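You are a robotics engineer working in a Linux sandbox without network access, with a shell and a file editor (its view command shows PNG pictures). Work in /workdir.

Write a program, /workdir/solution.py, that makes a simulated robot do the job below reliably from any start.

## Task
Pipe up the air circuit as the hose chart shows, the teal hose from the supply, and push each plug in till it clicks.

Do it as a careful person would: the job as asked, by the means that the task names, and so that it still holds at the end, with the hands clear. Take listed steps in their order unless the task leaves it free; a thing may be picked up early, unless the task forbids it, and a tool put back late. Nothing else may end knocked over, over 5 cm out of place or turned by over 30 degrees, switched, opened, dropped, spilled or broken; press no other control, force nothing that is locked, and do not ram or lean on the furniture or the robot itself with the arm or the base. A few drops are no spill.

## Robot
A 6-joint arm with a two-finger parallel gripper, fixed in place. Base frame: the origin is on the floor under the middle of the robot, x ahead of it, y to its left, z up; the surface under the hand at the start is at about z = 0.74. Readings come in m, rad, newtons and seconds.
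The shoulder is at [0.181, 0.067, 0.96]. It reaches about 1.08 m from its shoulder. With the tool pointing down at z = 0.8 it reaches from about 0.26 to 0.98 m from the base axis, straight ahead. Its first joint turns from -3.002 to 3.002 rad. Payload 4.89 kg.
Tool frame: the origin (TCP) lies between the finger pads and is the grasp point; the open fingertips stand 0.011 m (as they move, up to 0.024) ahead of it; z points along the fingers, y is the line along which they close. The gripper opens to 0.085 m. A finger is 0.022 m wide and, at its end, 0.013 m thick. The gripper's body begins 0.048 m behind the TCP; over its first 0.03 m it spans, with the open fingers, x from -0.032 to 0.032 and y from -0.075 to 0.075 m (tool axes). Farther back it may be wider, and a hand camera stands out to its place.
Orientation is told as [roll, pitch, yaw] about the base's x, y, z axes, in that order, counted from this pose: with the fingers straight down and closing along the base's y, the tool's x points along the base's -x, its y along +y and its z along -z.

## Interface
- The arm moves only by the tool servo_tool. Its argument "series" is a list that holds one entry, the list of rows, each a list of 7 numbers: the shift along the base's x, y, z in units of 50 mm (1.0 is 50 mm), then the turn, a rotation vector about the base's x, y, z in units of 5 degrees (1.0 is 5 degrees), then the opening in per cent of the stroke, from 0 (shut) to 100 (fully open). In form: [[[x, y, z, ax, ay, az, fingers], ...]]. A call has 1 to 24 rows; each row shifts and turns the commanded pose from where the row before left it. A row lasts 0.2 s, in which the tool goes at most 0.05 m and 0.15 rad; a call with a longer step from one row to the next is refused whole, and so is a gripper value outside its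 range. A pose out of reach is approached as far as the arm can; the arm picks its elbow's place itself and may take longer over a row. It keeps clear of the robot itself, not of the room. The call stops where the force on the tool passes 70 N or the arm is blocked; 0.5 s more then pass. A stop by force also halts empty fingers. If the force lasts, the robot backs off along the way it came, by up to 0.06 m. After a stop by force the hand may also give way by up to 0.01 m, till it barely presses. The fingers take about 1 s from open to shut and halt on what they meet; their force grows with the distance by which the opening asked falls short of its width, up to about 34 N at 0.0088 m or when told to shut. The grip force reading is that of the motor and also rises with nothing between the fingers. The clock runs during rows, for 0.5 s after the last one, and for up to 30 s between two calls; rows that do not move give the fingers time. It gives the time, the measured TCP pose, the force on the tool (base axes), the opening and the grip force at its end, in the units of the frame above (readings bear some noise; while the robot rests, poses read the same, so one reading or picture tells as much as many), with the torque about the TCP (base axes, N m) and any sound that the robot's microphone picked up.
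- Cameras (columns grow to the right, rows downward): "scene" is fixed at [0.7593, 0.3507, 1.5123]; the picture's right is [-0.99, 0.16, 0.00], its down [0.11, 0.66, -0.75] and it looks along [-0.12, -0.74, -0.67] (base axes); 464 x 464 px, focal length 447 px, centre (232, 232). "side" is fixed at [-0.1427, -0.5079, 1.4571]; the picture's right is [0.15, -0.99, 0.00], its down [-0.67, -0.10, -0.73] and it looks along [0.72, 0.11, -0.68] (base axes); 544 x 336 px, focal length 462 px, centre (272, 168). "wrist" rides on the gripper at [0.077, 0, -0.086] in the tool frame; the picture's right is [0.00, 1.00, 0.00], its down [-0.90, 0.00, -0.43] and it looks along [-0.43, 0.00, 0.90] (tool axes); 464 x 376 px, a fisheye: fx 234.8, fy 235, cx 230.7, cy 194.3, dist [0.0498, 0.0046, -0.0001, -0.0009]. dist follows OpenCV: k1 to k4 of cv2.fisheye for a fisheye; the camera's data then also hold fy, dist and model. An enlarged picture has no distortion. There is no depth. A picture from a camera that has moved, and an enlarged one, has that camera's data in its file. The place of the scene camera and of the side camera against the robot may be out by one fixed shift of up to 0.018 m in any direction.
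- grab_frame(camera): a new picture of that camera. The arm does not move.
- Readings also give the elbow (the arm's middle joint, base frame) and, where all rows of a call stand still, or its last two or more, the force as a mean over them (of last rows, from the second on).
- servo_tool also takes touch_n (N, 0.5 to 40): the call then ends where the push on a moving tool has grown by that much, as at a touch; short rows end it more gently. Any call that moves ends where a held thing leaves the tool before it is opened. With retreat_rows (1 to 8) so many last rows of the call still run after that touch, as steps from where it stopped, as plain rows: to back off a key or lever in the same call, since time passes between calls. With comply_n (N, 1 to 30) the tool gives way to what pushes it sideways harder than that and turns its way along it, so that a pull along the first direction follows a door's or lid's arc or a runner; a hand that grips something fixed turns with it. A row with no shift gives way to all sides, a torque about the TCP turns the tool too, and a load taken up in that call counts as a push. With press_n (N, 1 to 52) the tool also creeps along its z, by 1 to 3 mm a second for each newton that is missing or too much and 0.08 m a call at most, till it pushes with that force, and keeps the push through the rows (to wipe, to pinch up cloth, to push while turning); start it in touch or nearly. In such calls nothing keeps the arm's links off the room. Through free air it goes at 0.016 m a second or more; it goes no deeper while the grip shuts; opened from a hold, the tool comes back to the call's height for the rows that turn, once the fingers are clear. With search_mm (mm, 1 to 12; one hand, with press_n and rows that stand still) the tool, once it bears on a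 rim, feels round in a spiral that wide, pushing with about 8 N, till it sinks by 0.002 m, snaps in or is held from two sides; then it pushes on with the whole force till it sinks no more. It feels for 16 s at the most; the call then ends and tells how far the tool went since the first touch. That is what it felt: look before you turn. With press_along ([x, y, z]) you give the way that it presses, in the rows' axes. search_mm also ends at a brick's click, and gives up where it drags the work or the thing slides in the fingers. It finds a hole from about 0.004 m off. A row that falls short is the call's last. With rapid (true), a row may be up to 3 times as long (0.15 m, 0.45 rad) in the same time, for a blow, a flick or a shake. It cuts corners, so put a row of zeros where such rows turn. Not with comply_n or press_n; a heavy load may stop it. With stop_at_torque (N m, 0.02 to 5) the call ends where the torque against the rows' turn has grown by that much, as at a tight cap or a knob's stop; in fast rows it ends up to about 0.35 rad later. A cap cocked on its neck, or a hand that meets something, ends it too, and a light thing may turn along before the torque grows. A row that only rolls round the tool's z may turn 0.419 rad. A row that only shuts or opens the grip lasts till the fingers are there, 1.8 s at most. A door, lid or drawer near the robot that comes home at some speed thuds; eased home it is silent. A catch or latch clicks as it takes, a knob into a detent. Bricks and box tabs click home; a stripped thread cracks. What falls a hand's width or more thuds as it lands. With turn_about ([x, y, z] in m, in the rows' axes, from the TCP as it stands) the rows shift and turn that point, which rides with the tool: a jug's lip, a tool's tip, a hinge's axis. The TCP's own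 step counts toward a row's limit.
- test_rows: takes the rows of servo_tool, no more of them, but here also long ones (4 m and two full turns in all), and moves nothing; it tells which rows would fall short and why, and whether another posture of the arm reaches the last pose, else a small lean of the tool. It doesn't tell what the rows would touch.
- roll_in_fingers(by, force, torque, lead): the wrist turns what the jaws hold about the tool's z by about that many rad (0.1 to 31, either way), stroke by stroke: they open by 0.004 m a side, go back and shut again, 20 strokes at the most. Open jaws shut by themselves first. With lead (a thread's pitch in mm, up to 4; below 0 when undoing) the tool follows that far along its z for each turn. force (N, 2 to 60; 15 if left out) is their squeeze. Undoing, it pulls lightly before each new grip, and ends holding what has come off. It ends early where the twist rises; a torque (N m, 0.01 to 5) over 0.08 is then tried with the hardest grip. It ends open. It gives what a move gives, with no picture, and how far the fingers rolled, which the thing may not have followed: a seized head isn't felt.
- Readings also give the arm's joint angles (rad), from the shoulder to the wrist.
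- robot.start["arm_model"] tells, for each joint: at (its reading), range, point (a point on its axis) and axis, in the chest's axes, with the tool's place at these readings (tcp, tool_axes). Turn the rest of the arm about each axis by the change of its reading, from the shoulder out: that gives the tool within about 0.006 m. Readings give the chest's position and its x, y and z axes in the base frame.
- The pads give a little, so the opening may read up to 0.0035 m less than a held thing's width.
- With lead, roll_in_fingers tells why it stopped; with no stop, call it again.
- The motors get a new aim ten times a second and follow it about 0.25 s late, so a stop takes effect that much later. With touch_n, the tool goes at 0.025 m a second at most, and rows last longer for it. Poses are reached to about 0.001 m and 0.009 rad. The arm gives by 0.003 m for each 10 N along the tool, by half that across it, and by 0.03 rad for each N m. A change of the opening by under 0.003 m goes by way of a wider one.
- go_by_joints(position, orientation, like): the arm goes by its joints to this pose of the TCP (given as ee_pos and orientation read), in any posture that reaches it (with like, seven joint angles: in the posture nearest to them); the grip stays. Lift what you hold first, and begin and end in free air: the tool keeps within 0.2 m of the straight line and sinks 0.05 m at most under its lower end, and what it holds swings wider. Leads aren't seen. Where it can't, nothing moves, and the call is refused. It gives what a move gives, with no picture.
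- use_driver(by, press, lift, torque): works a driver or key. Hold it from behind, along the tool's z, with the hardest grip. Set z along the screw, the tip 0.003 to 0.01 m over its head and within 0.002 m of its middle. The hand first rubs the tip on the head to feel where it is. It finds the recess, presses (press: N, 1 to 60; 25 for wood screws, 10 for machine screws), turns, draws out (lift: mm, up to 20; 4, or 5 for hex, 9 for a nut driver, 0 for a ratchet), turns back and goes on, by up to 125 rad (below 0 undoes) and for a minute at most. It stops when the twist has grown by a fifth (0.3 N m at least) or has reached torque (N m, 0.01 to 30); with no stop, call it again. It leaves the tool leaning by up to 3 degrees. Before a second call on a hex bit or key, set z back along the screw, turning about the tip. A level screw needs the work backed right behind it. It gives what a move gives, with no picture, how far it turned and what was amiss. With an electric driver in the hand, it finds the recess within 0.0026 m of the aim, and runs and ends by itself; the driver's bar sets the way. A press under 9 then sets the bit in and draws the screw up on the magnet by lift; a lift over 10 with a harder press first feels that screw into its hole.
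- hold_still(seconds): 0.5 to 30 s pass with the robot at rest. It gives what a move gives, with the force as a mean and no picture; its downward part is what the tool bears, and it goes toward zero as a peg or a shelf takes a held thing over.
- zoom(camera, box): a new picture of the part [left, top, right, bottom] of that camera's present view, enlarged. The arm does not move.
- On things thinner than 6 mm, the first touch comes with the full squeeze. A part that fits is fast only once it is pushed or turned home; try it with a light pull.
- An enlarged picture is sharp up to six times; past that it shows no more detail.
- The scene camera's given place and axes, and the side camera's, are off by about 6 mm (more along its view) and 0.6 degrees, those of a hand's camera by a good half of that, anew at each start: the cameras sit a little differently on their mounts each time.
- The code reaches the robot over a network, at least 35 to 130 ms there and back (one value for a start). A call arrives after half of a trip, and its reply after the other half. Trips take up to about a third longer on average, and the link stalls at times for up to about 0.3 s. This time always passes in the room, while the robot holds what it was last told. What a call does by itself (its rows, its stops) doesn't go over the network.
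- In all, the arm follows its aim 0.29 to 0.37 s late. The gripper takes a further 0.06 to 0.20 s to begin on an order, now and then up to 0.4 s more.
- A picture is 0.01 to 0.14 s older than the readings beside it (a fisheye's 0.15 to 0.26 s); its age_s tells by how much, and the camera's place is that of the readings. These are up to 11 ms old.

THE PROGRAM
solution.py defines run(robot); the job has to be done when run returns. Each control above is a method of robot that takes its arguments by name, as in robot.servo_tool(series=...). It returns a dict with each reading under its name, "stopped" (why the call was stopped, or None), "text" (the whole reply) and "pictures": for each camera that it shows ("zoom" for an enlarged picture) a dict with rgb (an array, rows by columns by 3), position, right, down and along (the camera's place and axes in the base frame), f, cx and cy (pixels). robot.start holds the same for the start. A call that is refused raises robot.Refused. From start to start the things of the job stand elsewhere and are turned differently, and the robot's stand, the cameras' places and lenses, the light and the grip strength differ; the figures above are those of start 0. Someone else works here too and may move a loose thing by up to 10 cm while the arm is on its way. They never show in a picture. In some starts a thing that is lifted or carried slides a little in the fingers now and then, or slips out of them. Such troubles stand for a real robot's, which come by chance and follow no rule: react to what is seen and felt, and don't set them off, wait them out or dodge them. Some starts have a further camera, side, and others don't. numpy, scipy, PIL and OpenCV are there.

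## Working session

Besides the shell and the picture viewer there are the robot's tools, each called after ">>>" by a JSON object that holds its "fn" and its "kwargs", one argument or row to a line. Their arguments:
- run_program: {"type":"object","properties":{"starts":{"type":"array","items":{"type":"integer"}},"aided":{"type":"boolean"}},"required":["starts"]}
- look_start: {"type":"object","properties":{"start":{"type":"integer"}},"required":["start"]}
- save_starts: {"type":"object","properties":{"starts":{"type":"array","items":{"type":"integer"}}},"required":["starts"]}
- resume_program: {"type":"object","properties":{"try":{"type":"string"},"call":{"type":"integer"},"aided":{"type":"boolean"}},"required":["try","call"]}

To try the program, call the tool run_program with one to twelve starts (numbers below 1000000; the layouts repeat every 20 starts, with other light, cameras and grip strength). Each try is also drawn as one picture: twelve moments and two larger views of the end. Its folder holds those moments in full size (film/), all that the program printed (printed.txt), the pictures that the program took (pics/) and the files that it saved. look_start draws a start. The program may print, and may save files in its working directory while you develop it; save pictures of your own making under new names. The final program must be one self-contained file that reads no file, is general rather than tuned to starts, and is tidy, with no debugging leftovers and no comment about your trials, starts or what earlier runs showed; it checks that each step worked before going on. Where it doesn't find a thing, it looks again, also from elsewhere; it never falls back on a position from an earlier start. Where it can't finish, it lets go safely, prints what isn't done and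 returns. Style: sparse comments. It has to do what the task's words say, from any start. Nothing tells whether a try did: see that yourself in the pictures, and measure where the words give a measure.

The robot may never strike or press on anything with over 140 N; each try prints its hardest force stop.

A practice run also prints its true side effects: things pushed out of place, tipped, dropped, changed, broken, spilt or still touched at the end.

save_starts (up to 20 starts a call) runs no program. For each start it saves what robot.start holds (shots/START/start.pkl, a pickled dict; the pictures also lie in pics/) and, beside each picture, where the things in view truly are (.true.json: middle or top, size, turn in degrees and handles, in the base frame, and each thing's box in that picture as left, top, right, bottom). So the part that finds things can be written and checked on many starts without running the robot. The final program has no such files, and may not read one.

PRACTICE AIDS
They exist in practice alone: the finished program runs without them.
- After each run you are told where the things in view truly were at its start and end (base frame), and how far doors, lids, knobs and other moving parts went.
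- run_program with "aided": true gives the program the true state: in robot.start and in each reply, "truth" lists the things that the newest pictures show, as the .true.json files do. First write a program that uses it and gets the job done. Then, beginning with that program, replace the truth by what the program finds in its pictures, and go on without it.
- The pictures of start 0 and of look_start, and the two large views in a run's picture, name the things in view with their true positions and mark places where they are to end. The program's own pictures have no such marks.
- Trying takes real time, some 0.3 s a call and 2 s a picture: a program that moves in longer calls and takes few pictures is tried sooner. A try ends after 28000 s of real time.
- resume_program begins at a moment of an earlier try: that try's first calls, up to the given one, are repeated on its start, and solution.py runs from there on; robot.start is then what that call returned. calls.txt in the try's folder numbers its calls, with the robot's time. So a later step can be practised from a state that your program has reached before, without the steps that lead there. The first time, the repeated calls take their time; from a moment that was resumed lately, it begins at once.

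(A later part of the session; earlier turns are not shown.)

```bash
cd /workdir; cat dev/p3_plugs.py dev/p4_space.py
```

```text
# ---------------------------------------------------------------- plugs and hoses in pictures

PLUG_RADIUS, BODY, TIP, TAIL = 0.0075, 0.013, 0.026, 0.019
HOSE_RADIUS, HOSE_LENGTH = 0.003, 0.288
LIGHT, DARK, WARM, YELLOW, TEAL, COOL = range(6)
HOSE_CHANNELS = {"yellow": (YELLOW, WARM), "teal": (TEAL, COOL)}


class Plug:
    """Middle of the black body, direction of the tip, and the hose as far as it is known."""

    def __init__(self, centre, way, colour, score=0.0):
        self.centre, self.way, self.colour, self.score = centre, way, colour, score
        self.tip, self.tail = centre + TIP * way, centre - TAIL * way
        self.hose = self.tail - np.outer(np.arange(0, 0.03, 0.005), way)
        self.mate, self.views = None, []

    def bend(self, wrist):
        """Angle from the wrist to the side that the hose curls to, anticlockwise once the plug points down."""
        ahead = unit(np.diff(self.hose, axis=0))
        side = np.sum(ahead[:len(ahead) * 3 // 4], 0)
        return np.arctan2(np.cross(side, wrist) @ self.way, side @ frame(self.way, wrist)[:, 0])


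def ramp(x, low, high):
    return np.clip((x - low) / (high - low), 0, 1)


def colour_maps(view, grey):
    """Channels of a picture, with the table's grey as the white point."""
    c = view.rgb.astype(np.float32) / np.float32(grey)
    r, g, b, top = c[..., 0], c[..., 1], c[..., 2], c.max(-1)
    warm = (np.minimum(r, 1.3 * g) - b) / (top + 0.15)
    cool = (np.minimum(g, b) - r) / (top + 0.1) * ramp(g / (b + 0.02), 0.6, 0.72)
    yellow, teal = ramp(warm, 0.18, 0.42), ramp(cool, 0.12, 0.32)
    dark = ramp(top, 0.62, 0.42) * (1 - np.maximum(yellow, teal))
    return np.dstack([np.log(c.mean(-1) + 0.25), dark, np.maximum(warm, 0), yellow, teal, np.maximum(cool, 0)])


def plug_probes(colour, gap):
    """Weighted sample points on a plug: along, across, toward the camera as seen from behind
    and from ahead, channel, weight. Edges are pairs of points that far (mm) to either side."""
    hue, tint = HOSE_CHANNELS[colour]
    areas, edges = [], []

    def edge(s, a, behind, ahead, ds, da, channel, weight):
        for k in (1, -1):
            edges.append((s + k * gap * ds, a + k * gap * da, behind, ahead, channel, k * weight))
    for side in (1, -1):
        for s in (-10, -5, 0, 5, 10):
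            areas.append((s, 4.5 * side, 6, 6, DARK, 0.025))
            edge(s, 7.45 * side, 0, 0, 0, side, LIGHT, 0.04)
        for s in (-15, -17.5):
            areas.append((s, 3 * side, 5, 5, YELLOW, 0.06))
            edge(s, 5.9 * side, 0, 0, 0, side, WARM, -0.05)
        for s in (-22, -25, -28):
            areas += [(s, side, 3, 3, hue, 0.04), (s, 7 * side, 0, 0, hue, -0.03)]
            edge(s, 3 * side, 0, 0, 0, side, tint, -0.05)
        for s in (16, 20):
            areas.append((s, side, 3, 3, DARK, -0.03))
        areas.append((0, 4 * side, 6, 6, YELLOW, -0.05))
        edge(12.9, 1.5 * side, 6.6, 3.2, 1, 0, LIGHT, 0.05)
        edge(12.8, 5.2 * side, 4.6, -4.6, 1, 0, LIGHT, 0.04)
        for a in (1, 3.5):
            edge(-13, a * side, 5.5 - a / 3, 6.8 - a / 4, -1, 0, WARM, 0.07)
    return np.array(areas), np.array(edges)


def probe_values(view, centres, ways, probes):
    sight = unit(view.at - centres)
    across = unit(np.cross(ways, sight))
    toward = np.cross(across, ways)
    lift = np.where(np.sum(sight * ways, 1)[:, None] < 0, probes[:, 2], probes[:, 3])
    P = centres[:, None] + 0.001 * (probes[:, :1] * ways[:, None] + probes[:, 1:2] * across[:, None] + lift[..., None] * toward[:, None])
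    return sample(view.maps, view.project(P), probes[:, 4].astype(int)) * probes[:, 5]


def match_plug(views, centres, ways, colour, gap):
    """How well each view shows a plug at each of these poses."""
    probes = np.vstack(plug_probes(colour, gap))
    return np.array([probe_values(v, centres, ways, probes).sum(1) for v in views])


def match_held(view, centres, ways, colour, gap):
    """As match_plug for a plug between the pads, which hide its flanks. The nipple counts instead."""
    probes = np.vstack(plug_probes(colour, gap))
    flank = (probes[:, 4] == LIGHT) & (probes[:, 0] < 11)
    rim = [(s, a, 0, 0, 0, np.sign(a)) for s in (14.5, 17, 19.5, 23.5) for a in (-3.5, 3.5)] + [(25.9, a, 2, -2, 1, 0) for a in (-1.5, -0.5, 0.5, 1.5)]
    outer, inner = (np.array([(s + k * ds, a + k * da, behind, ahead, LIGHT, 1) for s, a, behind, ahead, ds, da in rim]) for k in (gap, -gap))
    contrast = np.abs(probe_values(view, centres, ways, outer) - probe_values(view, centres, ways, inner))
    return probe_values(view, centres, ways, probes[~flank]).sum(1) + 0.1 * np.minimum(contrast, 0.25).sum(1)


def maximise(score, spread, rounds=10, count=160):
    """Cross-entropy search round zero."""
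    rng = np.random.default_rng(0)
    mean, cov = np.zeros(len(spread)), np.diag(np.square(spread))
    for _ in range(rounds):
        x = rng.multivariate_normal(mean, cov, count)
        best = x[np.argsort(-score(x))[:count // 8]]
        cov = 0.75 * (best - mean).T @ (best - mean) / len(best) + 0.25 * cov
        mean = best.mean(0)
    return mean


def refine_plug(views, plug, shift=0.002, tilt=0.15):
    """Best fit near a plug's pose. A single view cannot tell height, so that stays."""
    free = np.array([1, 1, len(views) > 1], float)
    pixel = 1000 * min(v.depth(plug.centre) / v.f for v in views)
    centre, way = plug.centre, plug.way
    for gap, scale in ((max(1.5, pixel), 1.0), (max(0.5, 0.8 * pixel), 0.3)):
        def poses(x):
            return centre + x[..., :3] * free, unit(way + x[..., 3:] * free)

        def score(x):
            return match_plug(views, *poses(x), plug.colour, gap).mean(0) - 2 * (x[:, 3:] @ way) ** 2
        centre, way = poses(maximise(score, scale * np.repeat([shift, tilt], 3)))
    fits = match_plug(views, centre[None], way[None], plug.colour, max(1.5, pixel))[:, 0]
    return Plug(centre, way, plug.colour, fits.mean())


def refine_held(view, held):
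    """The plug in the tool frame as a close picture shows it. Depth and tilt show little, so they change reluctantly."""
    slant, across = np.arctan2(held.way[0], held.way[2]), np.cross([0, 1, 0], held.way)

    def poses(x):
        tilt = slant + x[..., 2]
        return held.centre + x[..., :2] @ [held.way, across], np.stack([np.sin(tilt), 0 * tilt, np.cos(tilt)], -1)

    def match(x, gap):
        centres, ways = poses(x)
        return match_held(view, view.tool_p + centres @ view.tool_R.T, ways @ view.tool_R.T, held.colour, gap)
    x = np.zeros(3)
    for gap, spread in ((1.2, [0.006, 0.004, 0.06]), (0.4, [0.0008, 0.002, 0.05])):
        x = x + maximise(lambda d: match(x + d, gap) - norm((x + d) / [0.3, 0.04, 0.6]), spread, 12, 240)
    return Plug(*poses(x), held.colour, match(x[None], 1.2)[0])


def directions(count):
    k = np.arange(count) + 0.5
    z, a = 1 - 2 * k / count, 2.39996 * k
    return np.column_stack([np.sqrt(1 - z * z) * np.cos(a), np.sqrt(1 - z * z) * np.sin(a), z])


def find_plugs(views, places, ways, colours, most=6, least=0.62):
    """Plugs whose brass nut lies at one of the places, best first."""
    def seen(P, channel):
        return np.mean([sample(v.maps, v.project(P), channel) * v.inside(v.project(P)) for v in views], 0)
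    nuts = places[seen(places, YELLOW) > 0.55]
    near_dark = np.mean([sample(cv2.dilate(v.maps[..., DARK], np.ones((k, k))), v.project(nuts))
                         for v in views for k in [int(0.016 * v.f / v.depth(places.mean(0))) | 1]], 0)
    nuts = nuts[near_dark > 0.6]
    nuts = nuts[::len(nuts) // 6000 + 1]
    body = seen(nuts[:, None] + 0.009 * ways, DARK) + seen(nuts[:, None] + 0.022 * ways, DARK)
    guesses = []
    for colour in colours:
        rough = body + seen(nuts[:, None] - 0.009 * ways, HOSE_CHANNELS[colour][0])
        order = np.argsort(-rough, axis=None)[:6000]
        i, j = np.unravel_index(order[rough.flat[order] > 1.9], rough.shape)
        centres = nuts[i] + 0.016 * ways[j]
        scores = match_plug(views, centres, ways[j], colour, 2.0).mean(0)
        guesses += [(s, c, w, colour) for s, c, w in zip(scores, centres, ways[j]) if s > least - 0.2]
    tried, plugs = [], []
    for _, centre, way, colour in sorted(guesses, key=lambda g: -g[0]):
        if len(tried) < 2 * most and all(norm(centre - c) > 0.009 for c in tried):
            tried.append(centre)
            plugs.append(refine_plug(views, Plug(centre, way, colour)))
    plugs.sort(key=lambda p: -p.score)
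    return [p for k, p in enumerate(plugs) if p.score > least and all(norm(p.centre - q.centre) > 0.011 for q in plugs[:k])][:most]


def trace_hose(views, plug, ends):
    """Follows a hose from its plug. Gives the line, and (cost, line) for each of the ends that it reaches."""
    step, hue = 0.005, HOSE_CHANNELS[plug.colour][0]
    if len(views) == 1:
        bends = np.column_stack([np.linspace(-0.48, 0.48, 9), np.zeros(9)])
    else:
        bends = np.array([(0, 0)] + [(r * np.cos(a + r), r * np.sin(a + r)) for r in (0.13, 0.33) for a in np.arange(6) * np.pi / 3])
    paths, ahead, costs = plug.tail[None, None], -plug.way[None], np.zeros(1)
    line, reached = plug.hose, {}
    for k in range(int(1.2 * HOSE_LENGTH / step)):
        left = unit(np.cross(UP + 1e-3 * (len(views) - 1), ahead))
        ahead = unit(ahead[:, None] + bends[:, :1] * left[:, None] + bends[:, 1:] * np.cross(ahead, left)[:, None]).reshape(-1, 3)
        heads = np.repeat(paths[:, -1], len(bends), 0) + step * ahead
        on = np.mean([sample(v.maps, v.project(heads + d * unit(np.cross(v.at - heads, ahead))), hue)
                      for v in views for d in (-0.002, 0, 0.002)], 0)
        costs = (costs[:, None] + 4 * norm(bends) ** 2).ravel() + 1 - on
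        order = np.argsort(costs)[:800]
        cells = np.round(np.column_stack([heads[order] / 0.0015, ahead[order] / 0.15]))
        keep = order[np.sort(np.unique(cells, axis=0, return_index=True)[1])[:150]]
        paths = np.concatenate([paths[keep // len(bends)], heads[keep, None]], 1)
        ahead, costs = ahead[keep], costs[keep]
        if costs[0] > 8 + 0.3 * k:
            break
        if costs[0] < 2 + 0.2 * k and k * step < HOSE_LENGTH:
            line = paths[0]
        for end in ends if k * step > 0.85 * HOSE_LENGTH else []:
            total = costs + 10 * (1 - ahead @ end.way) + (norm(paths[:, -1] - end.tail) / 0.003) ** 2
            if total.min() < reached.get(end, (24,))[0]:
                reached[end] = total.min(), paths[total.argmin()]
    return line, reached


def with_hoses(views, plugs):
    """Those of the plugs that have a hose on them, paired up where both ends show."""
    pairs, kept = [], []
    for plug in plugs:
        plug.views = views
        plug.hose, reached = trace_hose(views, plug, [p for p in plugs if p is not plug and p.colour == plug.colour])
        pairs += [(cost - 20 * (plug.score + end.score), line, plug, end) for end, (cost, line) in reached.items()]

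    def is_new(plug, line):
        return plug not in kept and all(np.mean(norm(line[:, None] - p.hose).min(1) < 0.004) < 0.4 for p in kept)
    for _, line, a, b in sorted(pairs, key=lambda pair: pair[0]):
        if is_new(a, line) and is_new(b, line):
            a.mate, b.mate, a.hose, b.hose = b, a, line, line[::-1]
            kept += [a, b]
    for plug in plugs:
        if plug.score > 0.9 and len(plug.hose) > 30 and is_new(plug, plug.hose):
            kept.append(plug)
    return kept


# ---------------------------------------------------------------- free space

PLATE = (-0.197, 0.178, -0.130, 0.059, -0.0425)
PARTS = [(-0.100, 0.065, -0.015, 0.015, -0.0135), (-0.028, -0.017, -0.030, -0.014, -0.022), (0.017, 0.028, -0.030, -0.014, -0.022),
         (0.042, 0.148, -0.105, -0.075, -0.014), (0.089, 0.101, -0.096, -0.084, -0.001), (-0.129, -0.101, -0.104, -0.076, -0.014),
         (-0.029, -0.001, -0.104, -0.076, -0.014), (-0.178, -0.029, -0.100, -0.080, -0.018), (0.118, 0.152, -0.017, 0.017, -0.014),
         (0.152, 0.172, -0.140, 0.005, -0.022)]
PAD_HALF, PAD_END = 0.011, 0.024
REAR = -0.5


def hand_boxes(opening):
    """The hand's +y half as boxes in the tool frame, the two finger boxes first."""
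    h = 500 * opening
    boxes = [(-11, h, -14, 11, h + 6.5, 24), (-11, h, -20, 11, h + 13, 18), (-13, h + 4, -35, 13, h + 31, -18),
             (-19, h / 2, -85, 19, h + 20, -28), (-14, 35, -94, 14, 75, -35), (-32, 0, -100, 32, 42, -48),
             (-54, 0, -120, -30, 17, -84), (-38, 0, -190, 38, 38, -100), (61, 0, -117, 99, 15, -79), (38, 0, -130, 70, 9, -100)]
    return np.array(boxes).reshape(-1, 2, 3) / 1000


def box_gap(P, low, high):
    d = np.maximum(low - P, P - high)
    return norm(np.maximum(d, 0)) + np.minimum(d.max(-1), 0)


def box_corners(low, high):
    return np.array(list(itertools.product(*zip(low, high))))


def hand_corners(opening):
    return np.array([box_corners(*box) * [1, side, 1] for box in hand_boxes(opening) for side in (1, -1)])


@functools.lru_cache(maxsize=None)
def hand_field(opening):
    """Distance to the hand on a grid in the tool frame, and the grid's first corner and pitch."""
    low, pitch = np.array([-0.07, 0.0, -0.2], np.float32), 0.002
    P = low + np.float32(pitch) * np.moveaxis(np.indices((93, 46, 121), np.float32), 0, -1)
    return np.min([box_gap(P, *box) for box in np.float32(hand_boxes(opening))], 0), low, pitch


def shell(low, high, pitch):
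    axes = [np.linspace(a, b, int(np.ceil((b - a) / pitch)) + 1) for a, b in zip(low, high)]
    P = np.stack(np.meshgrid(*axes), -1).reshape(-1, 3)
    return P[box_gap(P, low - np.array([0, 0, 1]), high) > -1e-6]


def balls(centres, radius):
    return np.column_stack([np.reshape(centres, (-1, 3)), np.full(len(centres), radius)])


def plug_balls(plug):
    return balls(plug.centre + np.outer([-0.014, -0.007, 0, 0.007, 0.013, 0.019], plug.way), PLUG_RADIUS)


def arch(a, b):
    """Rough line of the hose between two plugs: a straight leg at each, and a round bend."""
    s = np.linspace(0, 1, 24)[:, None]
    lead = (a.tail - b.tail) @ (a.way + b.way) / 4

    def curve(leg):
        p, q = a.tail - max(leg + lead, 0) * a.way, b.tail - max(leg - lead, 0) * b.way
        k = 0.67 * max(norm(p - q), 0.05)
        bend = (1 - s) ** 3 * p + 3 * s * (1 - s) ** 2 * (p - k * a.way) + 3 * s * s * (1 - s) * (q - k * b.way) + s ** 3 * q
        return np.vstack([a.tail, bend, b.tail])
    line = min(map(curve, np.arange(-0.03, 0.13, 0.004)), key=lambda c: abs(norm(np.diff(c, axis=0)).sum() - HOSE_LENGTH))
    run = np.r_[0, np.cumsum(norm(np.diff(line, axis=0)))]
    return np.column_stack([np.interp(np.linspace(0, run[-1], 58), run, x) for x in line.T])


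class Space:
    """The things in the room as balls, and how far the hand and the arm keep from them."""

    def __init__(self, kin, board):
        self.kin, self.board = kin, board
        plate = shell(np.array([PLATE[0], PLATE[2], PLATE[4]]), np.array(PLATE[1::2] + PLATE[4:]), 0.007)
        rim = plate[box_gap(plate[:, :2], PLATE[0:4:2], PLATE[1::2]) > -1e-6]
        parts = [shell(np.array([u0, v0, PLATE[4] + 0.007]), np.array([u1, v1, top]), 0.007) for u0, u1, v0, v1, top in PARTS]
        self.things = {name: balls([p - 0.007 * UP], 0.0095) for name, p in board.sockets.items()}
        self.things["board"] = balls(board.place(np.vstack([rim, *parts])), 0.0005)
        self.things["stand"] = balls(at_height(kin.origin, 0) + np.outer(np.arange(0.6, 0.9, 0.08), UP), 0.16)

    @contextlib.contextmanager
    def supposing(self, more):
        self.things["supposed"] = more
        yield
        del self.things["supposed"]

    def cloud(self, without=()):
        return np.vstack([balls([], 0)] + [b for name, b in self.things.items() if name not in without])

    def height_over_floor(self, P):
        low, high = np.array([PLATE[0], PLATE[2], -1.0]), np.array(PLATE[1::2] + PLATE[4:])
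        local = self.board.local(P)
        return np.minimum.reduce([P[..., 2] - self.board.table, box_gap(local, low, high), local[..., 1] - REAR])

    def point_gaps(self, P, without=(), floor=True):
        gaps = self.height_over_floor(P) if floor else np.ones(P.shape[:-1])
        cloud = self.cloud(without)
        for radius in np.unique(cloud[:, 3]):
            tree = cKDTree(cloud[cloud[:, 3] == radius, :3], balanced_tree=False)
            gaps = np.minimum(gaps, tree.query(P, distance_upper_bound=0.12 + radius)[0] - radius)
        return gaps

    def gaps(self, p, R, opening, without=(), load=None, least_margin=0.04):
        """Least clearance at each tool pose, or -1 where the arm cannot take it."""
        _, joints, margin = self.kin.solve(p, R)
        gaps = np.full(len(p), -1.0)
        able = np.flatnonzero(margin > least_margin)
        if not len(able):
            return gaps
        p, R, joints = p[able], R[able], {k: v[able] for k, v in joints.items()}
        cloud = np.float32(self.cloud(without))
        cloud = cloud[box_gap(cloud[:, :3], p.min(0), p.max(0)) < 0.25 + cloud[:, 3]]
        field, low, pitch = hand_field(round(opening, 3))
        hand = np.empty(len(p))
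        for k in range(len(p)):
            local = (cloud[:, :3] - np.float32(p[k])) @ np.float32(R[k])
            local[:, 1] = np.abs(local[:, 1])
            cell = np.rint((local - low) / pitch)
            near = np.clip(cell, 0, np.float32(field.shape) - 1)
            hand[k] = np.min(field[tuple(near.astype(int).T)] + pitch * np.abs(cell - near) @ np.float32([0.7] * 3) - cloud[:, 3], initial=1)
        corners = self.height_over_floor(p[:, None, None] + np.einsum("nij,bcj->nbci", R, hand_corners(opening))).min(2)
        corners[:, :4] = 5 * corners[:, :4] + 0.008
        chain = [p - 0.19 * R[:, :, 2], joints["wrist2"], joints["wrist1"], joints["fore_end"]]
        chain += [joints["fore_end"] + s * (joints["elbow"] - joints["fore_end"]) for s in (0.2, 0.4, 0.6, 0.8, 1)]
        arm = self.point_gaps(np.stack(chain, 1), ("stand", *without)) - [0.045, 0.066, 0.066, 0.066, 0.05, 0.05, 0.06, 0.07, 0.085]
        gaps[able] = np.minimum.reduce([hand, corners.min(1), arm.min(1) - 0.005])
        if load is not None:
            carried = self.point_gaps(p[:, None] + load[:, :3] @ R.transpose(0, 2, 1), without) - load[:, 3]
            gaps[able] = np.minimum(gaps[able], carried.min(1))
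        return gaps

    def sight_is_free(self, target, eyes, without=()):
        steps = np.r_[np.arange(0.012, 0.1, 0.005), np.arange(0.1, 0.2, 0.01)][:, None]
        return self.point_gaps(target + steps * unit(eyes - target)[:, None], without).min(1) > 0.001

    def is_smooth(self, p, R):
        q, _, margin = self.kin.solve(p, R)
        return np.abs(np.diff(q, axis=0)).max() < 0.45 and margin[1:].min() > min(0.03, margin[0] - 0.005)

    def detours(self, p0, R0, p1, R1):
        yield []
        top, halfway = max(p0[2], p1[2]), turn(rotvec_to(R0, R1) / 2) @ R0
        for rise in (0.0, 0.03, 0.07, 0.12, 0.2):
            yield [(at_height((p0 + p1) / 2, top + rise), halfway)]
            for back in (0.0, 0.06):
                yield [(at_height(p0 - back * R0[:, 2], top + rise + back), R0), (at_height(p1 - back * R1[:, 2], top + rise + back), R1)]
        rng = np.random.default_rng(0)
        for spread in np.linspace(0.02, 0.14, 60):
            shifts = spread * (rng.normal(size=(2, 3)) + 0.7 * UP + 0.5 * self.board.front)
            yield [(p0 + shifts[0], R0), (p1 + shifts[1], R1)] if rng.random() < 0.5 else [((p0 + p1) / 2 + shifts[0], halfway)]

    def route(self, p0, R0, p1, R1, opening, load=None, room=0.02, **pace):
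        """Poses of a way that keeps clear of everything, and by how much it falls short of that."""
        ends = self.gaps(np.array([p0, p1]), np.array([R0, R1]), opening, load=load, least_margin=-1)
        best = (-np.inf, None)
        for vias in self.detours(p0, R0, p1, R1):
            stops = [(p0, R0), *vias, (p1, R1)]
            for by_joints in (False, True)[:1 + (norm(rotvec_to(R0, R1)) > 0.8)]:
                poses = [pose for a, b in zip(stops, stops[1:]) for pose in self.kin.between(*a, *b, by_joints, **pace)]
                p, R = (np.array(a) for a in zip((p0, R0), *poses))
                if not self.is_smooth(p, R):
                    continue
                p, R = np.vstack([p[1:], (p[1:] + p[:-1]) / 2]), np.vstack([R[1:], R[1:]])
                need = np.minimum(room, np.minimum(ends[0] + 0.15 * norm(p - p0), ends[1] + 0.15 * norm(p - p1))) - 0.002
                slack = np.min(self.gaps(p, R, opening, load=load, least_margin=-1) - need)
                if slack >= 0:
                    return poses, 0.0
                best = max(best, (slack, poses), key=lambda b: b[0])
        return best[1], -best[0]
```

```bash
cd /workdir; cat dev/p5_chart.py dev/p6_plan.py
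```

```text
# ---------------------------------------------------------------- chart and table

CHART_DOTS = LAYOUT * [1.03, 1.17, 0]
CHART_SHEET = np.array([(-0.215, -0.197, 0.0), (0.206, 0.104, 0.0)])
CHART_SLOPE, CHART_DOT_HEIGHT = np.radians(60), 0.094


def chart_dots(view, board):
    """Pixels of the chart's port dots in the order of the board's sockets, or None."""
    _, _, stats, blobs = cv2.connectedComponentsWithStats(np.uint8(blueness(view.rgb.astype(np.float32)) > 0.55))
    w, h, area = stats[:, 2:].T
    blobs = blobs[(area > 20) & (area < 500) & (area > 0.6 * w * h) & (np.maximum(w, h) < 1.8 * np.minimum(w, h))]
    blobs = blobs[norm(blobs[:, None] - view.project(board.place(LAYOUT))).min(1) > 15][:14]
    for four in itertools.permutations(blobs, 4):
        H = cv2.getPerspectiveTransform(np.float32(LAYOUT[[0, 3, 7, 4], :2]), np.float32(four))
        miss = norm(cv2.perspectiveTransform(LAYOUT[None, :, :2], H)[0][:, None] - blobs)
        if miss.min(1).max() < 2 and len(set(miss.argmin(1))) == len(LAYOUT):
            return blobs[miss.argmin(1)]
    return None


def read_chart(view, board):
    """The links as (socket, socket, colour), the chart as balls, and its corners."""
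    dots = chart_dots(view, board)
    if dots is None:
        raise Trouble("the hose chart is not in sight")

    def place(x, local):
        return at_height(x, board.table + CHART_DOT_HEIGHT) + local @ (turn(UP * x[2]) @ turn([-CHART_SLOPE, 0, 0])).T
    x = least_squares(lambda x: (view.project(place(x, CHART_DOTS)) - dots).ravel(), [*board.place([0, -0.3, 0])[:2], board.yaw]).x
    s = np.linspace(0.18, 0.82, 25)[:, None]
    drawn = []
    for (i, a), (j, b) in itertools.combinations(enumerate(CHART_DOTS), 2):
        bows = np.linspace(-0.06, 0.06, 61)[:, None, None] * unit(np.cross(UP, b - a))
        uv = view.project(place(x, a + s * (b - a) + 4 * s * (1 - s) * bows))
        drawn += [(sample(view.maps, uv, hue).mean(1).max(), i, j, colour) for colour, (hue, _) in HOSE_CHANNELS.items()]
    links, names = [], list(SOCKETS)
    for cover, i, j, colour in sorted(drawn, reverse=True):
        if cover > 0.6 and not any({names[i], names[j]} & set(link) for link in links):
            links.append((names[i], names[j], colour))
    if 2 * len(links) < len(SOCKETS):
        raise Trouble("could not read every line of the hose chart")
    face = place(x, shell(*CHART_SHEET, 0.02))
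    edge = face[np.abs(np.abs((face - face.mean(0)) @ heading(x[2])) - np.ptp(CHART_SHEET[:, 0]) / 2) < 0.001]
    sides = [at_height(p, z) for p in edge for z in np.arange(board.table, p[2], 0.025)]
    body = np.vstack([face, sides])
    return links, balls(body, 0.016), np.vstack([body, body - [0, 0, 1] * (body - board.table) - 0.06 * heading(x[2] + np.pi / 2)])


def table_grey(view, board):
    u, v = np.meshgrid(np.arange(-0.3, 0.3, 0.005), np.arange(PLATE[3] + 0.02, PLATE[3] + 0.09, 0.005))
    uv = view.project(board.place(np.stack([u, v, 0 * u - SOCKET_HEIGHT], -1)))
    return np.array([np.median(sample(view.rgb, uv[view.inside(uv)], c)) for c in range(3)])


def outline_mask(view, bodies, grow):
    mask = np.zeros(view.rgb.shape[:2], np.uint8)
    for P in bodies:
        P = P[view.depth(P) > 0.01]
        if len(P):
            cv2.fillConvexPoly(mask, cv2.convexHull(np.int32(np.clip(view.project(P), -3000, 3000))), 1)
    return cv2.dilate(mask, np.ones((grow, grow))) > 0


class Table:
    """Which parts of the table round the board have been seen bare, and which hold bulky things."""

    def __init__(self, board):
        self.board = board
        self.u, self.v = np.meshgrid(np.arange(-0.8, 0.8, 0.005), np.arange(REAR, 0.35, 0.005))
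        self.places = board.place(np.stack([self.u, self.v, 0 * self.u - SOCKET_HEIGHT], -1))
        self.bare, self.covered = np.zeros((2, *self.u.shape), bool)

    def note(self, view, known):
        uv = view.project(self.places)
        fingers = view.tool_p + hand_corners(view.opening)[:8] @ view.tool_R.T
        seen = view.inside(uv) & (sample(np.float32(outline_mask(view, [*known, *fingers], 9)), uv) < 0.5)
        light = np.exp(sample(view.maps, uv, LIGHT)) - 0.25
        odd = (light < 0.68) | (light > 1.45) | (sample(view.maps, uv, WARM) > 0.15)
        bulky = ndimage.binary_opening(odd & seen, np.ones((9, 9)))
        self.bare |= seen & ~ndimage.binary_dilation(bulky, iterations=3)
        self.covered |= bulky

    def bulky_things(self):
        """Their height is not known, so they count as tall. The floor lies beyond the front edge."""
        solid = self.covered & ~self.bare & (self.v < 0)
        rim = solid & ~ndimage.binary_erosion(solid) & ndimage.binary_dilation(self.bare, iterations=6)
        feet = self.places[rim]
        feet = feet[np.unique(np.round(feet[:, :2] / 0.025), axis=0, return_index=True)[1]]
        return balls((feet[:, None] + np.outer(np.arange(0, 0.34, 0.03), UP)).reshape(-1, 3), 0.025)

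    def room_at(self, P):
        """Distance from points to the nearest place that is not bare table."""
        local = self.board.local(P)
        cells = np.stack([local[..., 0] - self.u[0, 0], local[..., 1] - self.v[0, 0]], -1) / 0.005
        return sample(0.005 * ndimage.distance_transform_edt(self.bare), cells)


# ---------------------------------------------------------------- planning

OPEN, SHUT = 0.024, 0.015
SLANTS = np.radians([32, 40, 48, 58, 68])
CARRY_SLANTS = np.radians([48, 68, 80, 91, 105, 120, 135])
AZIMUTHS = np.radians(np.arange(0, 360, 10))
ENOUGH = 0.012


def leaves_pad(point, way):
    return min((PAD_END - point[2]) / way[2], (PAD_HALF - point[0]) / way[0])


def in_hand(slant, depth):
    """A plug in the tool frame, its axis that deep behind the pads' outer corner.
    In the grips for plugging in, its shoulder stands clear of the pads."""
    way, wrist = np.array([np.sin(slant), 0, np.cos(slant)]), np.array([np.cos(slant), 0, -np.sin(slant)])
    corner = np.sign(way[2])
    through = np.array([-PAD_HALF * corner, 0, PAD_END]) + depth * wrist
    if slant > SLANTS[-1] + 0.01:
        return Plug(through + corner * np.clip(depth * abs(np.tan(slant)) / 2, 0, PAD_HALF) * way, way, None)
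    return Plug(through + (leaves_pad(through, way) - 0.0055) * way, way, None)


def shoulder_room(held):
    """How far the plug's shoulder stands out of the pads where they would meet a socket's collar."""
    across = np.cross([0, 1, 0], held.way)
    return BODY - max(leaves_pad(held.centre + a * across, held.way) for a in (-0.005, 0, 0.005))


def holding_pose(plug, wrist, held):
    """Tool pose that has the held plug at this plug's place, with the wrist on that side of it."""
    R = frame(plug.way, wrist) @ frame(held.way, np.cross([0, 1, 0], held.way)).T
    return plug.centre - R @ held.centre, R


def upright(centre):
    return Plug(centre, -UP, None)


def hanging_load(held, bend):
    """A hose that hangs from its held plug, as balls in the tool frame."""
    plug = upright(np.zeros(3))
    mate = Plug(0.06 * heading(bend) - 0.05 * UP, unit(-UP - 0.15 * heading(bend)), None)
    p, R = holding_pose(plug, heading(0), held)
    return balls((np.vstack([arch(plug, mate)[::4], mate.centre, mate.tip, plug.tip]) - p) @ R, 0.008)


class Planner:
    """Rates grips and approaches by their clearance in metres, less small costs."""

    def __init__(self, space):
        self.space, self.board = space, space.board
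        self.carry_height = self.board.origin[2] + TIP + 0.014
        self.begin(None)

    def begin(self, link):
        self.link, self.known = link, {}

    def seat(self, name, colour=None):
        return Plug(self.board.sockets[name] + (BODY + 0.0005) * UP, -UP, colour)

    def access(self, poses, without=(), backs=(0.0, 0.02, 0.05)):
        """Clearance of the open hand at the poses and on its straight way there."""
        p, R = stacked(poses)
        gaps = self.space.gaps(np.vstack([p - b * R[:, :, 2] for b in backs]), np.vstack([R] * len(backs)), OPEN, without)
        return gaps.reshape(len(backs), -1).min(0)

    def grips(self, plug, without=("target",), slants=SLANTS, depths=(0.0055, 0.007, 0.010), count=24):
        """The ways to take a plug, best first, as (rating, wrist side, plug in the hand)."""
        if plug.centre[2] < self.board.table + PLUG_RADIUS + 0.001:
            count, depths = 1, (0.007,)
        axes = frame(plug.way, UP + 1e-4 * self.board.front)
        wrists = [axes @ heading(a) for a in np.arange(count) * 2 * np.pi / count]
        options = [(w, in_hand(s, d), d - 0.012 * abs(s - 0.7)) for w in wrists if w[2] > -0.6 for s in slants for d in depths]
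        gaps = self.access([holding_pose(plug, w, held) for w, held, _ in options], without)
        rated = [(min(g, ENOUGH) + 0.5 * (firmness - 0.01), w, held) for g, (w, held, firmness) in zip(gaps, options) if g > 0.001]
        return sorted(rated, key=lambda grip: -grip[0])

    def insertions(self, name, held, other=None):
        """Clearance at a socket for each azimuth of the wrist; the hose may already lead to another socket."""
        key = (name, other, *np.round(held.centre, 4), round(held.way[0], 2))
            seat = self.seat(name)
            with self.space.supposing(balls(arch(seat, self.seat(other))[8:], HOSE_RADIUS) if other else balls([], 0)):
                gaps = self.access([holding_pose(seat, heading(a), held) for a in AZIMUTHS], (name, "own hose", "target"))
            self.known[key] = np.minimum(gaps, ENOUGH)

    def landing(self, name, az):
        """Where the free plug comes to stand when its mate is put into a socket."""
        way = unit(-UP - 0.26 * heading(az))
        tip = self.seat(name).tip + 0.048 * heading(az) - 0.05 * UP
        u, v, _ = self.board.local(tip)
        if PLATE[0] < u < PLATE[1] and PLATE[2] < v < PLATE[3]:
            tip[2] = self.board.origin[2] + PLATE[4] + 0.003
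        return Plug(tip - TIP * way, way, None)

    def hose_gap(self, anchor, plugs):
        """How far the hose from the anchor to each of these plugs keeps from the finished hoses."""
        swept = np.vstack([arch(anchor, plug)[8::2] for plug in plugs])
        others = [name for name in self.space.things if not name.startswith("link")]
        return self.space.point_gaps(swept, others, floor=False).min() - HOSE_RADIUS

    def landing_ratings(self, first, second):
        """For each azimuth round the first socket: how well a plug standing there can be fetched."""
        if (first, second) in self.known:
            return self.known[first, second]
        space, seat, ratings = self.space, self.seat(first), []
        for az in AZIMUTHS:
            plug = self.landing(first, az)
            stem = np.array([plug.tail, plug.centre, plug.tip + 0.02 * UP, plug.centre + 0.02 * UP])
            rating = space.point_gaps(stem, ("target",), floor=False).min() - PLUG_RADIUS - 0.004
            stops = [upright(plug.centre + s * (self.seat(second).centre - plug.centre)) for s in (0, 0.3, 0.6)]
            rating = min(rating, self.hose_gap(seat, stops))
            if rating > 0:
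                with space.supposing(np.vstack([plug_balls(seat), balls(arch(plug, seat)[8:], HOSE_RADIUS)])):
                    fetch = [grip[0] for grip in self.grips(plug, slants=SLANTS[:2], depths=(0.01,), count=12)]
                rating = min(rating, np.mean((fetch + [-0.01] * 3)[:3]))
            ratings.append(rating)
        self.known[first, second] = np.clip(ratings, -0.02, ENOUGH)
        return self.known[first, second]

    def first_place(self, held, bend):
        """Best (rating, socket, wrist azimuth) for a plug whose mate hangs at that angle from the wrist."""
        options = []
        for name, other in (self.link[:2], self.link[1::-1]):
            gaps, landings = self.insertions(name, held), self.landing_ratings(name, other)
            spread = sum(np.interp(AZIMUTHS + bend + d, AZIMUTHS, landings, period=2 * np.pi) for d in (-0.2, 0, 0.2)) / 3
            rating = np.minimum(gaps, spread + 0.004) + 0.3 * (gaps + spread) + 0.002 * np.cos(AZIMUTHS - azimuth(self.board.front))
            options += [(r, name, a) for r, a, g in zip(rating, AZIMUTHS, gaps) if g > 0.001]
        return max(options, default=(-1.0, None, None))

    def swings(self, plug, wrist, held, name, other):
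        """Ways to lead a taken plug round its seated mate to the second socket: (rating, wrist azimuth, poses)."""
        anchor, goal = self.seat(other), self.seat(name)
        start, end = flat(plug.centre - anchor.centre), flat(goal.centre - anchor.centre)
        bend = (azimuth(-start) - azimuth(turn_between(plug.way, -UP) @ wrist)) % (2 * np.pi)
        bends = (azimuth(-end) - AZIMUTHS) % (2 * np.pi)
        gaps = self.insertions(name, held, other)
        ratings = gaps - 0.002 * (bends - bend) ** 2 + 0.002 * np.cos(AZIMUTHS - azimuth(self.board.front))
        ratings[(gaps < 0.001) | (np.cos(bends) > 0.5) | (np.cos(bend) > 0.6)] = -1
        load = balls([held.centre, held.tip], PLUG_RADIUS)
        short = wrapped(azimuth(end) - azimuth(start))
        ways = []
        for k, sweep in itertools.product(np.argsort(-ratings)[:5:2], (short, short - 2 * np.pi * np.sign(short))):
            if ratings[k] > -1 and abs(sweep) < 4.6:
                s = np.r_[0, eased(int(4 + max(abs(sweep - bends[k] + bend) / 0.1, abs(sweep) * 5, norm(end - start) / 0.014)))]
                reach = norm(start) + s * (norm(end) - norm(start))
                reach = np.maximum(reach, np.minimum(0.065, reach + 0.1 * np.minimum(s, 1 - s)))
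                round_by = azimuth(start) + s * sweep
                plugs = [upright(at_height(anchor.centre + r * heading(a), self.carry_height)) for r, a in zip(reach, round_by)]
                wrists = round_by + np.pi - bend - s * (bends[k] - bend)
                poses = [holding_pose(p, heading(a), held) for p, a in zip(plugs, wrists)]
                if self.space.is_smooth(*stacked(poses)):
                    gap = self.space.gaps(*stacked(poses), SHUT, ("own hose", "target"), load).min()
                    rub = self.hose_gap(anchor, plugs[::3]) + 0.008
                    if gap > 0:
                        ways.append((ratings[k] + min(gap, 0.006) + 0.7 * min(rub, ENOUGH) - 0.001 * abs(sweep), AZIMUTHS[k], poses))
        return ways

    def turning_place(self, plug, held, load):
        """A pose near a plug on the table in which to hold it upright, its mate hanging free."""
        inward = unit(flat(self.board.place((0, 0.1, 0)) - plug.centre))
        natural = azimuth(plug.way + 0.3 * self.board.front)
        options = [(4 * shift + 6 * rise + 0.3 * abs(wrapped(az - natural)),
                    holding_pose(upright(at_height(plug.centre + shift * inward, self.board.origin[2] + 0.1 + rise)), heading(az), held))
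                   for shift in (0, 0.04, 0.08, 0.14) for rise in (0, 0.05, 0.12) for az in AZIMUTHS[::2]]
        p, R = stacked([pose for _, pose in options])
        cost = np.array([c for c, _ in options]) + 80 * np.maximum(0.025 - self.space.gaps(p, R, SHUT, load=load), 0)
        cost += 10 * np.maximum(0.15 - self.space.kin.solve(p, R)[2], 0)
        return options[cost.argmin()][1]

    def spot_for(self, plug, grips, table):
        """The nearest free place to lay a hose from which it can be taken well, and the grip to move it with."""
        shape = np.vstack([plug.hose[::3], plug.tip, plug.mate.tip if plug.mate else plug.hose[-1]]) - plug.centre
        shape = shape * [1, 1, 0]
        places = lattice(at_height(self.board.place((0, -0.05, 0)), self.board.table + PLUG_RADIUS), (0.6, 0.6, 0), 0.025)
        turns = np.radians(np.arange(-180, 180, 20))
        P = places[:, None, None] + np.array([shape @ turn(UP * a).T for a in turns])
        i, j = np.nonzero(table.room_at(P).min(2) > 0.025)
        others = [name for name in self.space.things if name not in ("loose", "chart", "bulky")]
        free = self.space.point_gaps(P[i, j], others, floor=False).min(1, initial=1)
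        costs = norm(flat(places[i] - plug.centre)) + 0.08 * np.abs(turns[j]) + 8 * np.maximum(0.045 - free, 0)
        costs += 0.7 * np.maximum(norm(flat(places[i])) - 0.8, 0)
        for k in np.argsort(costs)[:400]:
            spot = Plug(places[i[k]], turn(UP * turns[j[k]]) @ unit(flat(plug.way)), plug.colour)
            if free[k] > 0.015 and sum(grip[0] > 0.005 for grip in self.grips(spot)) >= 3:
                for _, wrist, held in grips:
                    if self.access([holding_pose(spot, UP, held)], ("target",))[0] > 0.005:
                        return spot, wrist, held
        raise Trouble("no free place for the hose")

    def lift_between(self, plug, spot):
        """How high to carry a hose: low over bare table, else so that its other end clears things."""
        swept = [plug.centre + s * (spot.centre - plug.centre) + (plug.hose[::3] - plug.centre) @ turn(s * UP * turn_by).T
                 for turn_by in [wrapped(azimuth(spot.way) - azimuth(plug.way))] for s in np.linspace(0, 1, 12)]
        return 0.04 if self.space.point_gaps(np.vstack(swept), ("target",), floor=False).min() > 0.012 else 0.14
```

```bash
cd /workdir; cat dev/p7_job.py
```

```text
# ---------------------------------------------------------------- seeing

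ZONES = [(0.36, -0.03), (-0.36, -0.03), (0.0, 0.02), (0.58, 0.0), (-0.58, 0.0), (-0.4, -0.3), (0.4, -0.3)]


class Scout:
    """Moves the hand about safely and keeps what its camera has shown of the place."""

    def __init__(self, robot):
        self.arm = Arm(robot)
        self.scene = View(robot.start["pictures"]["scene"])
        self.rng = np.random.default_rng(0)
        self.space = self.grey = self.held = None
        self.links, self.loose, self.seated, self.setbacks = [], [], {}, 0

    def whim(self, size, count=None):
        """Noise that grows with each setback, so that a retry does not repeat the same choice."""
        return size * min(self.setbacks, 4) * self.rng.normal(size=count)

    def travel(self, p, R, load=None, room=0.02, rest=1, **pace):
        arm = self.arm
        opening = SHUT if self.held else max(arm.opening, arm.width)
        poses, short = self.space.route(arm.aim_p, arm.aim_R, p, R, opening, load, room, **pace)
        say("route", short) if short else None
        if short > 0.012:
            raise Trouble("no free way for the hand")
        self.go(poses, rest, **({"touch_n": 10} if short > 0.006 else {}))

    def go(self, poses, rest=1, **options):
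        if not self.arm.follow(poses, rest, **options):
            raise Trouble("the move was cut short (%s)" % (self.arm.stopped or "out of reach").split(";")[0])

    def picture(self, target, radius):
        view = self.arm.zoom(target, radius)
        if self.grey is not None:
            view.maps = colour_maps(view, self.grey)
        return view

    def look(self, target, radius, distance, aways, costs, side=None):
        """A picture from the cheapest of these directions that the hand can take safely."""
        arm = self.arm
        opening = STROKE if radius > 0.45 * distance else arm.opening
        costs = costs + self.whim(0.2, len(aways))
        options = [(looking_pose(target, away, distance, heading(a)), cost) for away, cost in zip(aways, costs) for a in AZIMUTHS[::3]]
        p, R = stacked([pose for pose, _ in options])
        q, _, margin = arm.kin.solve(np.vstack([arm.p, p]), np.vstack([[arm.R], R]))
        cost = np.array([c for _, c in options]) + 0.2 * norm(q[1:] - q[0]) + 9 * (margin[1:] < 0.15)
        cost += 0.6 * np.maximum(R[:, 2, 0], 0) if side is None else -0.5 * R[:, :, 0] @ side
        for batch in np.array_split(np.argsort(cost), len(cost) // 40 + 1):
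            fine = batch[self.space.gaps(p[batch], R[batch], opening) > 0.025]
            if len(fine):
                self.travel(p[fine[0]], R[fine[0]], rest=3 * (opening == arm.opening))
                if opening != arm.opening:
                    arm.set_opening(opening)
                return self.picture(target, radius)
        raise Trouble("no place to look from")

    def look_from(self, target, radius, distance, away, side=None):
        aways = [away] + [a for a in directions(200) if a @ away > 0.75]
        return self.look(target, radius, distance, aways, np.array([4 * angle_between(a, away) for a in aways]), side)

    def look_across(self, plug, target, radius, distance, earlier, side=None):
        """A side view of a plug, from well apart from the earlier views."""
        aways = np.array([a for a in directions(400) if a[2] > 0.35])
        costs = 3 * np.maximum(np.abs(aways @ plug.way) - 0.55, 0) - 0.2 * aways @ self.board.front
        for view in earlier:
            costs += 4 * np.maximum(np.abs(aways @ unit(view.at - target)) - 0.65, 0)
        for spot in (plug.centre + 0.008 * plug.way, plug.tail):
            costs += 0.7 * ~self.space.sight_is_free(spot, target + distance * aways, ("own hose", "target"))
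        return self.look(target, radius, distance, aways, costs, side)

    def find_board(self):
        arm = self.arm
        aim = self.scene.on_level([self.scene.cx, self.scene.cy], 0.74 + SOCKET_HEIGHT)
        arm.move(at_height(arm.p, max(arm.p[2], 1.12)), rest=0)
        for shift in [0 * UP] + [0.22 * heading(a) for a in np.arange(0, 6, 1.05)]:
            p, R = looking_pose(aim + shift, UP, 0.42, -flat(aim + shift))
            if arm.kin.solve(p[None], R[None])[2][0] > 0.05:
                arm.follow(arm.kin.between(arm.aim_p, arm.aim_R, p, R, True), 2)
                view = self.picture(aim + shift, 0.3)
                board = spot_board(view, aim + shift)
                if board:
                    return board, view
        raise Trouble("the board was not found")

    def settle_on(self, board):
        self.board, self.space = board, Space(self.arm.kin, board)
        self.plan = Planner(self.space)

    def survey(self):
        board, overview = self.find_board()
        self.settle_on(board)
        front = azimuth(board.front)
        views = [overview]
        for target, radius, distance, az, elevation in [((0.06, -0.04, 0), 0.11, 0.22, -0.9, 0.9), ((0.0, 0.0, 0), 0.07, 0.18, 0, 0.55),
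                                                        ((-0.03, -0.04, 0), 0.11, 0.22, 0.9, 0.9), ((0, -0.28, 0.03), 0.29, 0.5, 0, 0.8)]:
            views.append(self.look_from(board.place(target), radius, distance, bearing(front + az, elevation)))
        self.arm.mount[6:] = reading_offset(views)
        board, self.arm.mount, _ = calibrate(views, board, self.arm.mount)
        self.settle_on(board)
        self.grey = table_grey(overview, board)
        for view in views:
            view.maps = colour_maps(view, self.grey)
        links, self.space.things["chart"], chart = self.study_chart(views[-1])
        self.table = Table(board)
        known = [chart, board.place(box_corners([PLATE[0] - 0.02, PLATE[2] - 0.02, -SOCKET_HEIGHT], [PLATE[1] + 0.02, PLATE[3], 0]))]
        self.table.note(overview, known)
        for zone in ZONES[:2]:
            self.table.note(self.scan(board.place([*zone, 0])), known)
        self.space.things["bulky"] = self.table.bulky_things()
        # The back row comes first, before other hoses stand in its way, and the air supply last.
        self.links = sorted(links, key=lambda k: ("AIR" in k, SOCKETS[k[0]][1] + SOCKETS[k[1]][1], -SOCKETS[k[0]][0]))

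    def study_chart(self, view):
        for u in (-0.15, 0.15, None):
            try:
                return read_chart(view, self.board)
            except Trouble:
                if u is None:
                    raise
            view = self.look_from(self.board.place((u, -0.28, 0.03)), 0.3, 0.5, bearing(azimuth(self.board.front), 0.7))

    def is_seated(self, plug, views):
        """Whether a plug that was found lines up with a seated one in all these views."""
        return any(all(norm(np.cross(unit(plug.centre - v.at), s.centre - v.at)) < 0.012 for v in views) for s in self.seated.values())

    def scan(self, place):
        """Looks down on a part of the table and renews the list of the hoses lying there."""
        middle = at_height(place, self.board.table + PLUG_RADIUS)
        view = self.look_from(middle, 0.29, 0.48, UP, self.board.front)
        ways = np.array([heading(a) for a in np.arange(0, 2 * np.pi, 0.12)])
        plugs = find_plugs([view], lattice(middle, (0.33, 0.33, 0), 0.002), ways, HOSE_CHANNELS, 10)
        found = with_hoses([view], [p for p in plugs if not self.is_seated(p, [view])])
        self.renew_loose(found, lambda p: view.inside(view.project(p.hose), 10).all())
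        say("scan", *found)
        return view

    def search_round(self, place):
        """Looks for hoses that do not lie flat, from three sides."""
        middle = at_height(place, self.board.table + 0.04)
        front = azimuth(self.board.front)
        views = [self.look_from(middle, 0.2, 0.38, bearing(front + az, up)) for az, up in ((-0.9, 0.85), (0, 1.45), (0.9, 0.85))]
        found = with_hoses(views, self.plugs_near(views, middle, (0.2, 0.2, 0.05), HOSE_CHANNELS, 8))
        self.renew_loose(found, lambda p: False)
        say("search", *found)

    def plugs_near(self, views, centre, half, colours, most):
        places = lattice(centre, half, max(0.002, (np.prod(half) / 1.2e5) ** (1 / 3)))
        places = places[places[:, 2] > self.board.table + 0.003]
        for seat in self.seated.values():
            places = places[norm(places - seat.tail) > 0.011]
        return [p for p in find_plugs(views, places, directions(300), colours, most) if not self.is_seated(p, views)]

    def renew_loose(self, found, was_in_view):
        def is_found(plug):
            return any(p.colour == plug.colour and norm(flat(plug.centre - p.centre)) < 0.03 and p.way @ plug.way > 0.5 for p in found)
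        self.loose = found + [p for p in self.loose if not was_in_view(p) and not is_found(p)]
        self.note_loose()

    def note_loose(self, target=None):
        """Puts the loose hoses among the obstacles; a plug that is to be taken is listed apart."""
        cloud = np.vstack([balls([], 0)] + [np.vstack([plug_balls(p), balls(p.hose, HOSE_RADIUS)]) for p in self.loose])
        own = np.zeros(len(cloud), bool)
        if target:
            own = norm(cloud[:, None, :3] - np.vstack([plug_balls(target)[:, :3], target.hose[:5]])).min(1) < 0.004
        self.space.things.update(loose=cloud[~own], target=cloud[own])

    def forget(self, plug):
        self.loose = [p for p in self.loose if p is not plug and p is not plug.mate]
        self.note_loose()

    def resting(self, plug):
        """A plug that lies on the table gets its exact height."""
        low = self.board.table + PLUG_RADIUS
        if plug.centre[2] < low + 0.0015 and abs(plug.way[2]) < 0.12:
            return Plug(at_height(plug.centre, low), unit(flat(plug.way)), plug.colour, plug.score)
        return plug

    def locate(self, plug):
        """Measures a loose plug in space with one more picture. Gives the plug and that picture."""
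        self.note_loose(plug)
        view = self.look_across(plug, plug.centre, 0.06, 0.2, plug.views[:1], flat(plug.way))
        views = [*plug.views, view]
        for found in (lambda: [refine_plug(views, plug)], lambda: self.plugs_near(views, plug.centre + 0.02 * UP, (0.03,) * 3, [plug.colour], 2)):
            for better in map(self.resting, found()):
                fits = match_plug(views, better.centre[None], better.way[None], plug.colour, 1.5)[:, 0]
                say("locate", plug, better, fits)
                if fits[-1] > 0.9 and fits.mean() > 0.9:
                    better.hose, better.mate, better.views = plug.hose - plug.tail + better.tail, plug.mate, [view]
                    self.loose[self.loose.index(plug)] = better
                    if plug.mate:
                        plug.mate.mate = better
                    return better
        raise Trouble("the plug is not where it was seen")

    def free_end(self, anchor, guess):
        """The other plug of a hose that has one end in a socket, with the hose's line."""
        near = guess is not None
        guess = guess or upright(anchor.centre + 0.02 * self.board.front)
        middle = (anchor.centre + guess.centre) / 2 + 0.045 * UP
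        views = []
        for count in (3, 4, 5):
            while len(views) < count:
                views.append(self.look_across(guess, middle, *((0.12, 0.28) if near else (0.2, 0.36)), views[-2:]))
            recent = views[-3:]
            found = self.plugs_near(recent, guess.tail, (0.05, 0.05, 0.04) if near else (0.19, 0.19, 0.08), [anchor.colour], 2 if near else 5)
            rated = []
            for plug in found:
                _, reached = trace_hose(recent, plug, [anchor])
                cost, plug.hose = reached.get(anchor, (None, arch(plug, anchor)))
                plug.views = recent
                say("free end", guess, plug, cost)
                if cost is not None and plug.score > 0.85:
                    rated.append((plug.score - 0.01 * cost, plug))
                elif plug.score > 1.05 and all(norm(plug.centre - p.centre) > 0.02 for p in self.loose):
                    rated.append((plug.score - 0.4, plug))
            if rated:
                return max(rated, key=lambda r: r[0])[1]
            near = False
        raise Trouble("the free plug of the hose was not found")

    def inspect(self):
        """Looks at every plug that has clicked and strikes off those that are not fully home."""
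        middle, front = self.board.middle + 0.02 * UP, azimuth(self.board.front)
        views = [self.look_from(middle, 0.16, 0.34, bearing(front + az, 0.65)) for az in (0.55, -0.55)]
        for name, seat in list(self.seated.items()):
            home, closer = self.shows_home(views, seat), []
            while not home and len(closer) < 3:
                closer.append(self.look_across(seat, seat.centre, 0.05, 0.22, closer))
                home = self.shows_home(closer, seat)
            if not home:
                print("The plug at %s is not home." % name)
                del self.seated[name]
        for link in self.links:
            self.note_link(link)

    def shows_home(self, views, seat):
        heights = np.arange(-0.004, 0.012, 0.0005)
        fits = match_plug(views, seat.centre + np.outer(heights, UP), np.tile(-UP, (len(heights), 1)), seat.colour, 1.5)
        say("home", seat, fits.max(1), 1000 * heights[fits.argmax(1)])
        return fits.max() > 0.9 and heights[fits.max(0).argmax()] < 0.0022

    def note_link(self, link):
        ends = [self.seated[name] for name in link[:2] if name in self.seated]
        cloud = [balls([], 0)] + [plug_balls(end) for end in ends]
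        if len(ends) == 2:
            cloud.append(balls(arch(*ends), HOSE_RADIUS))
        self.space.things["link " + link[0]] = np.vstack(cloud)
```

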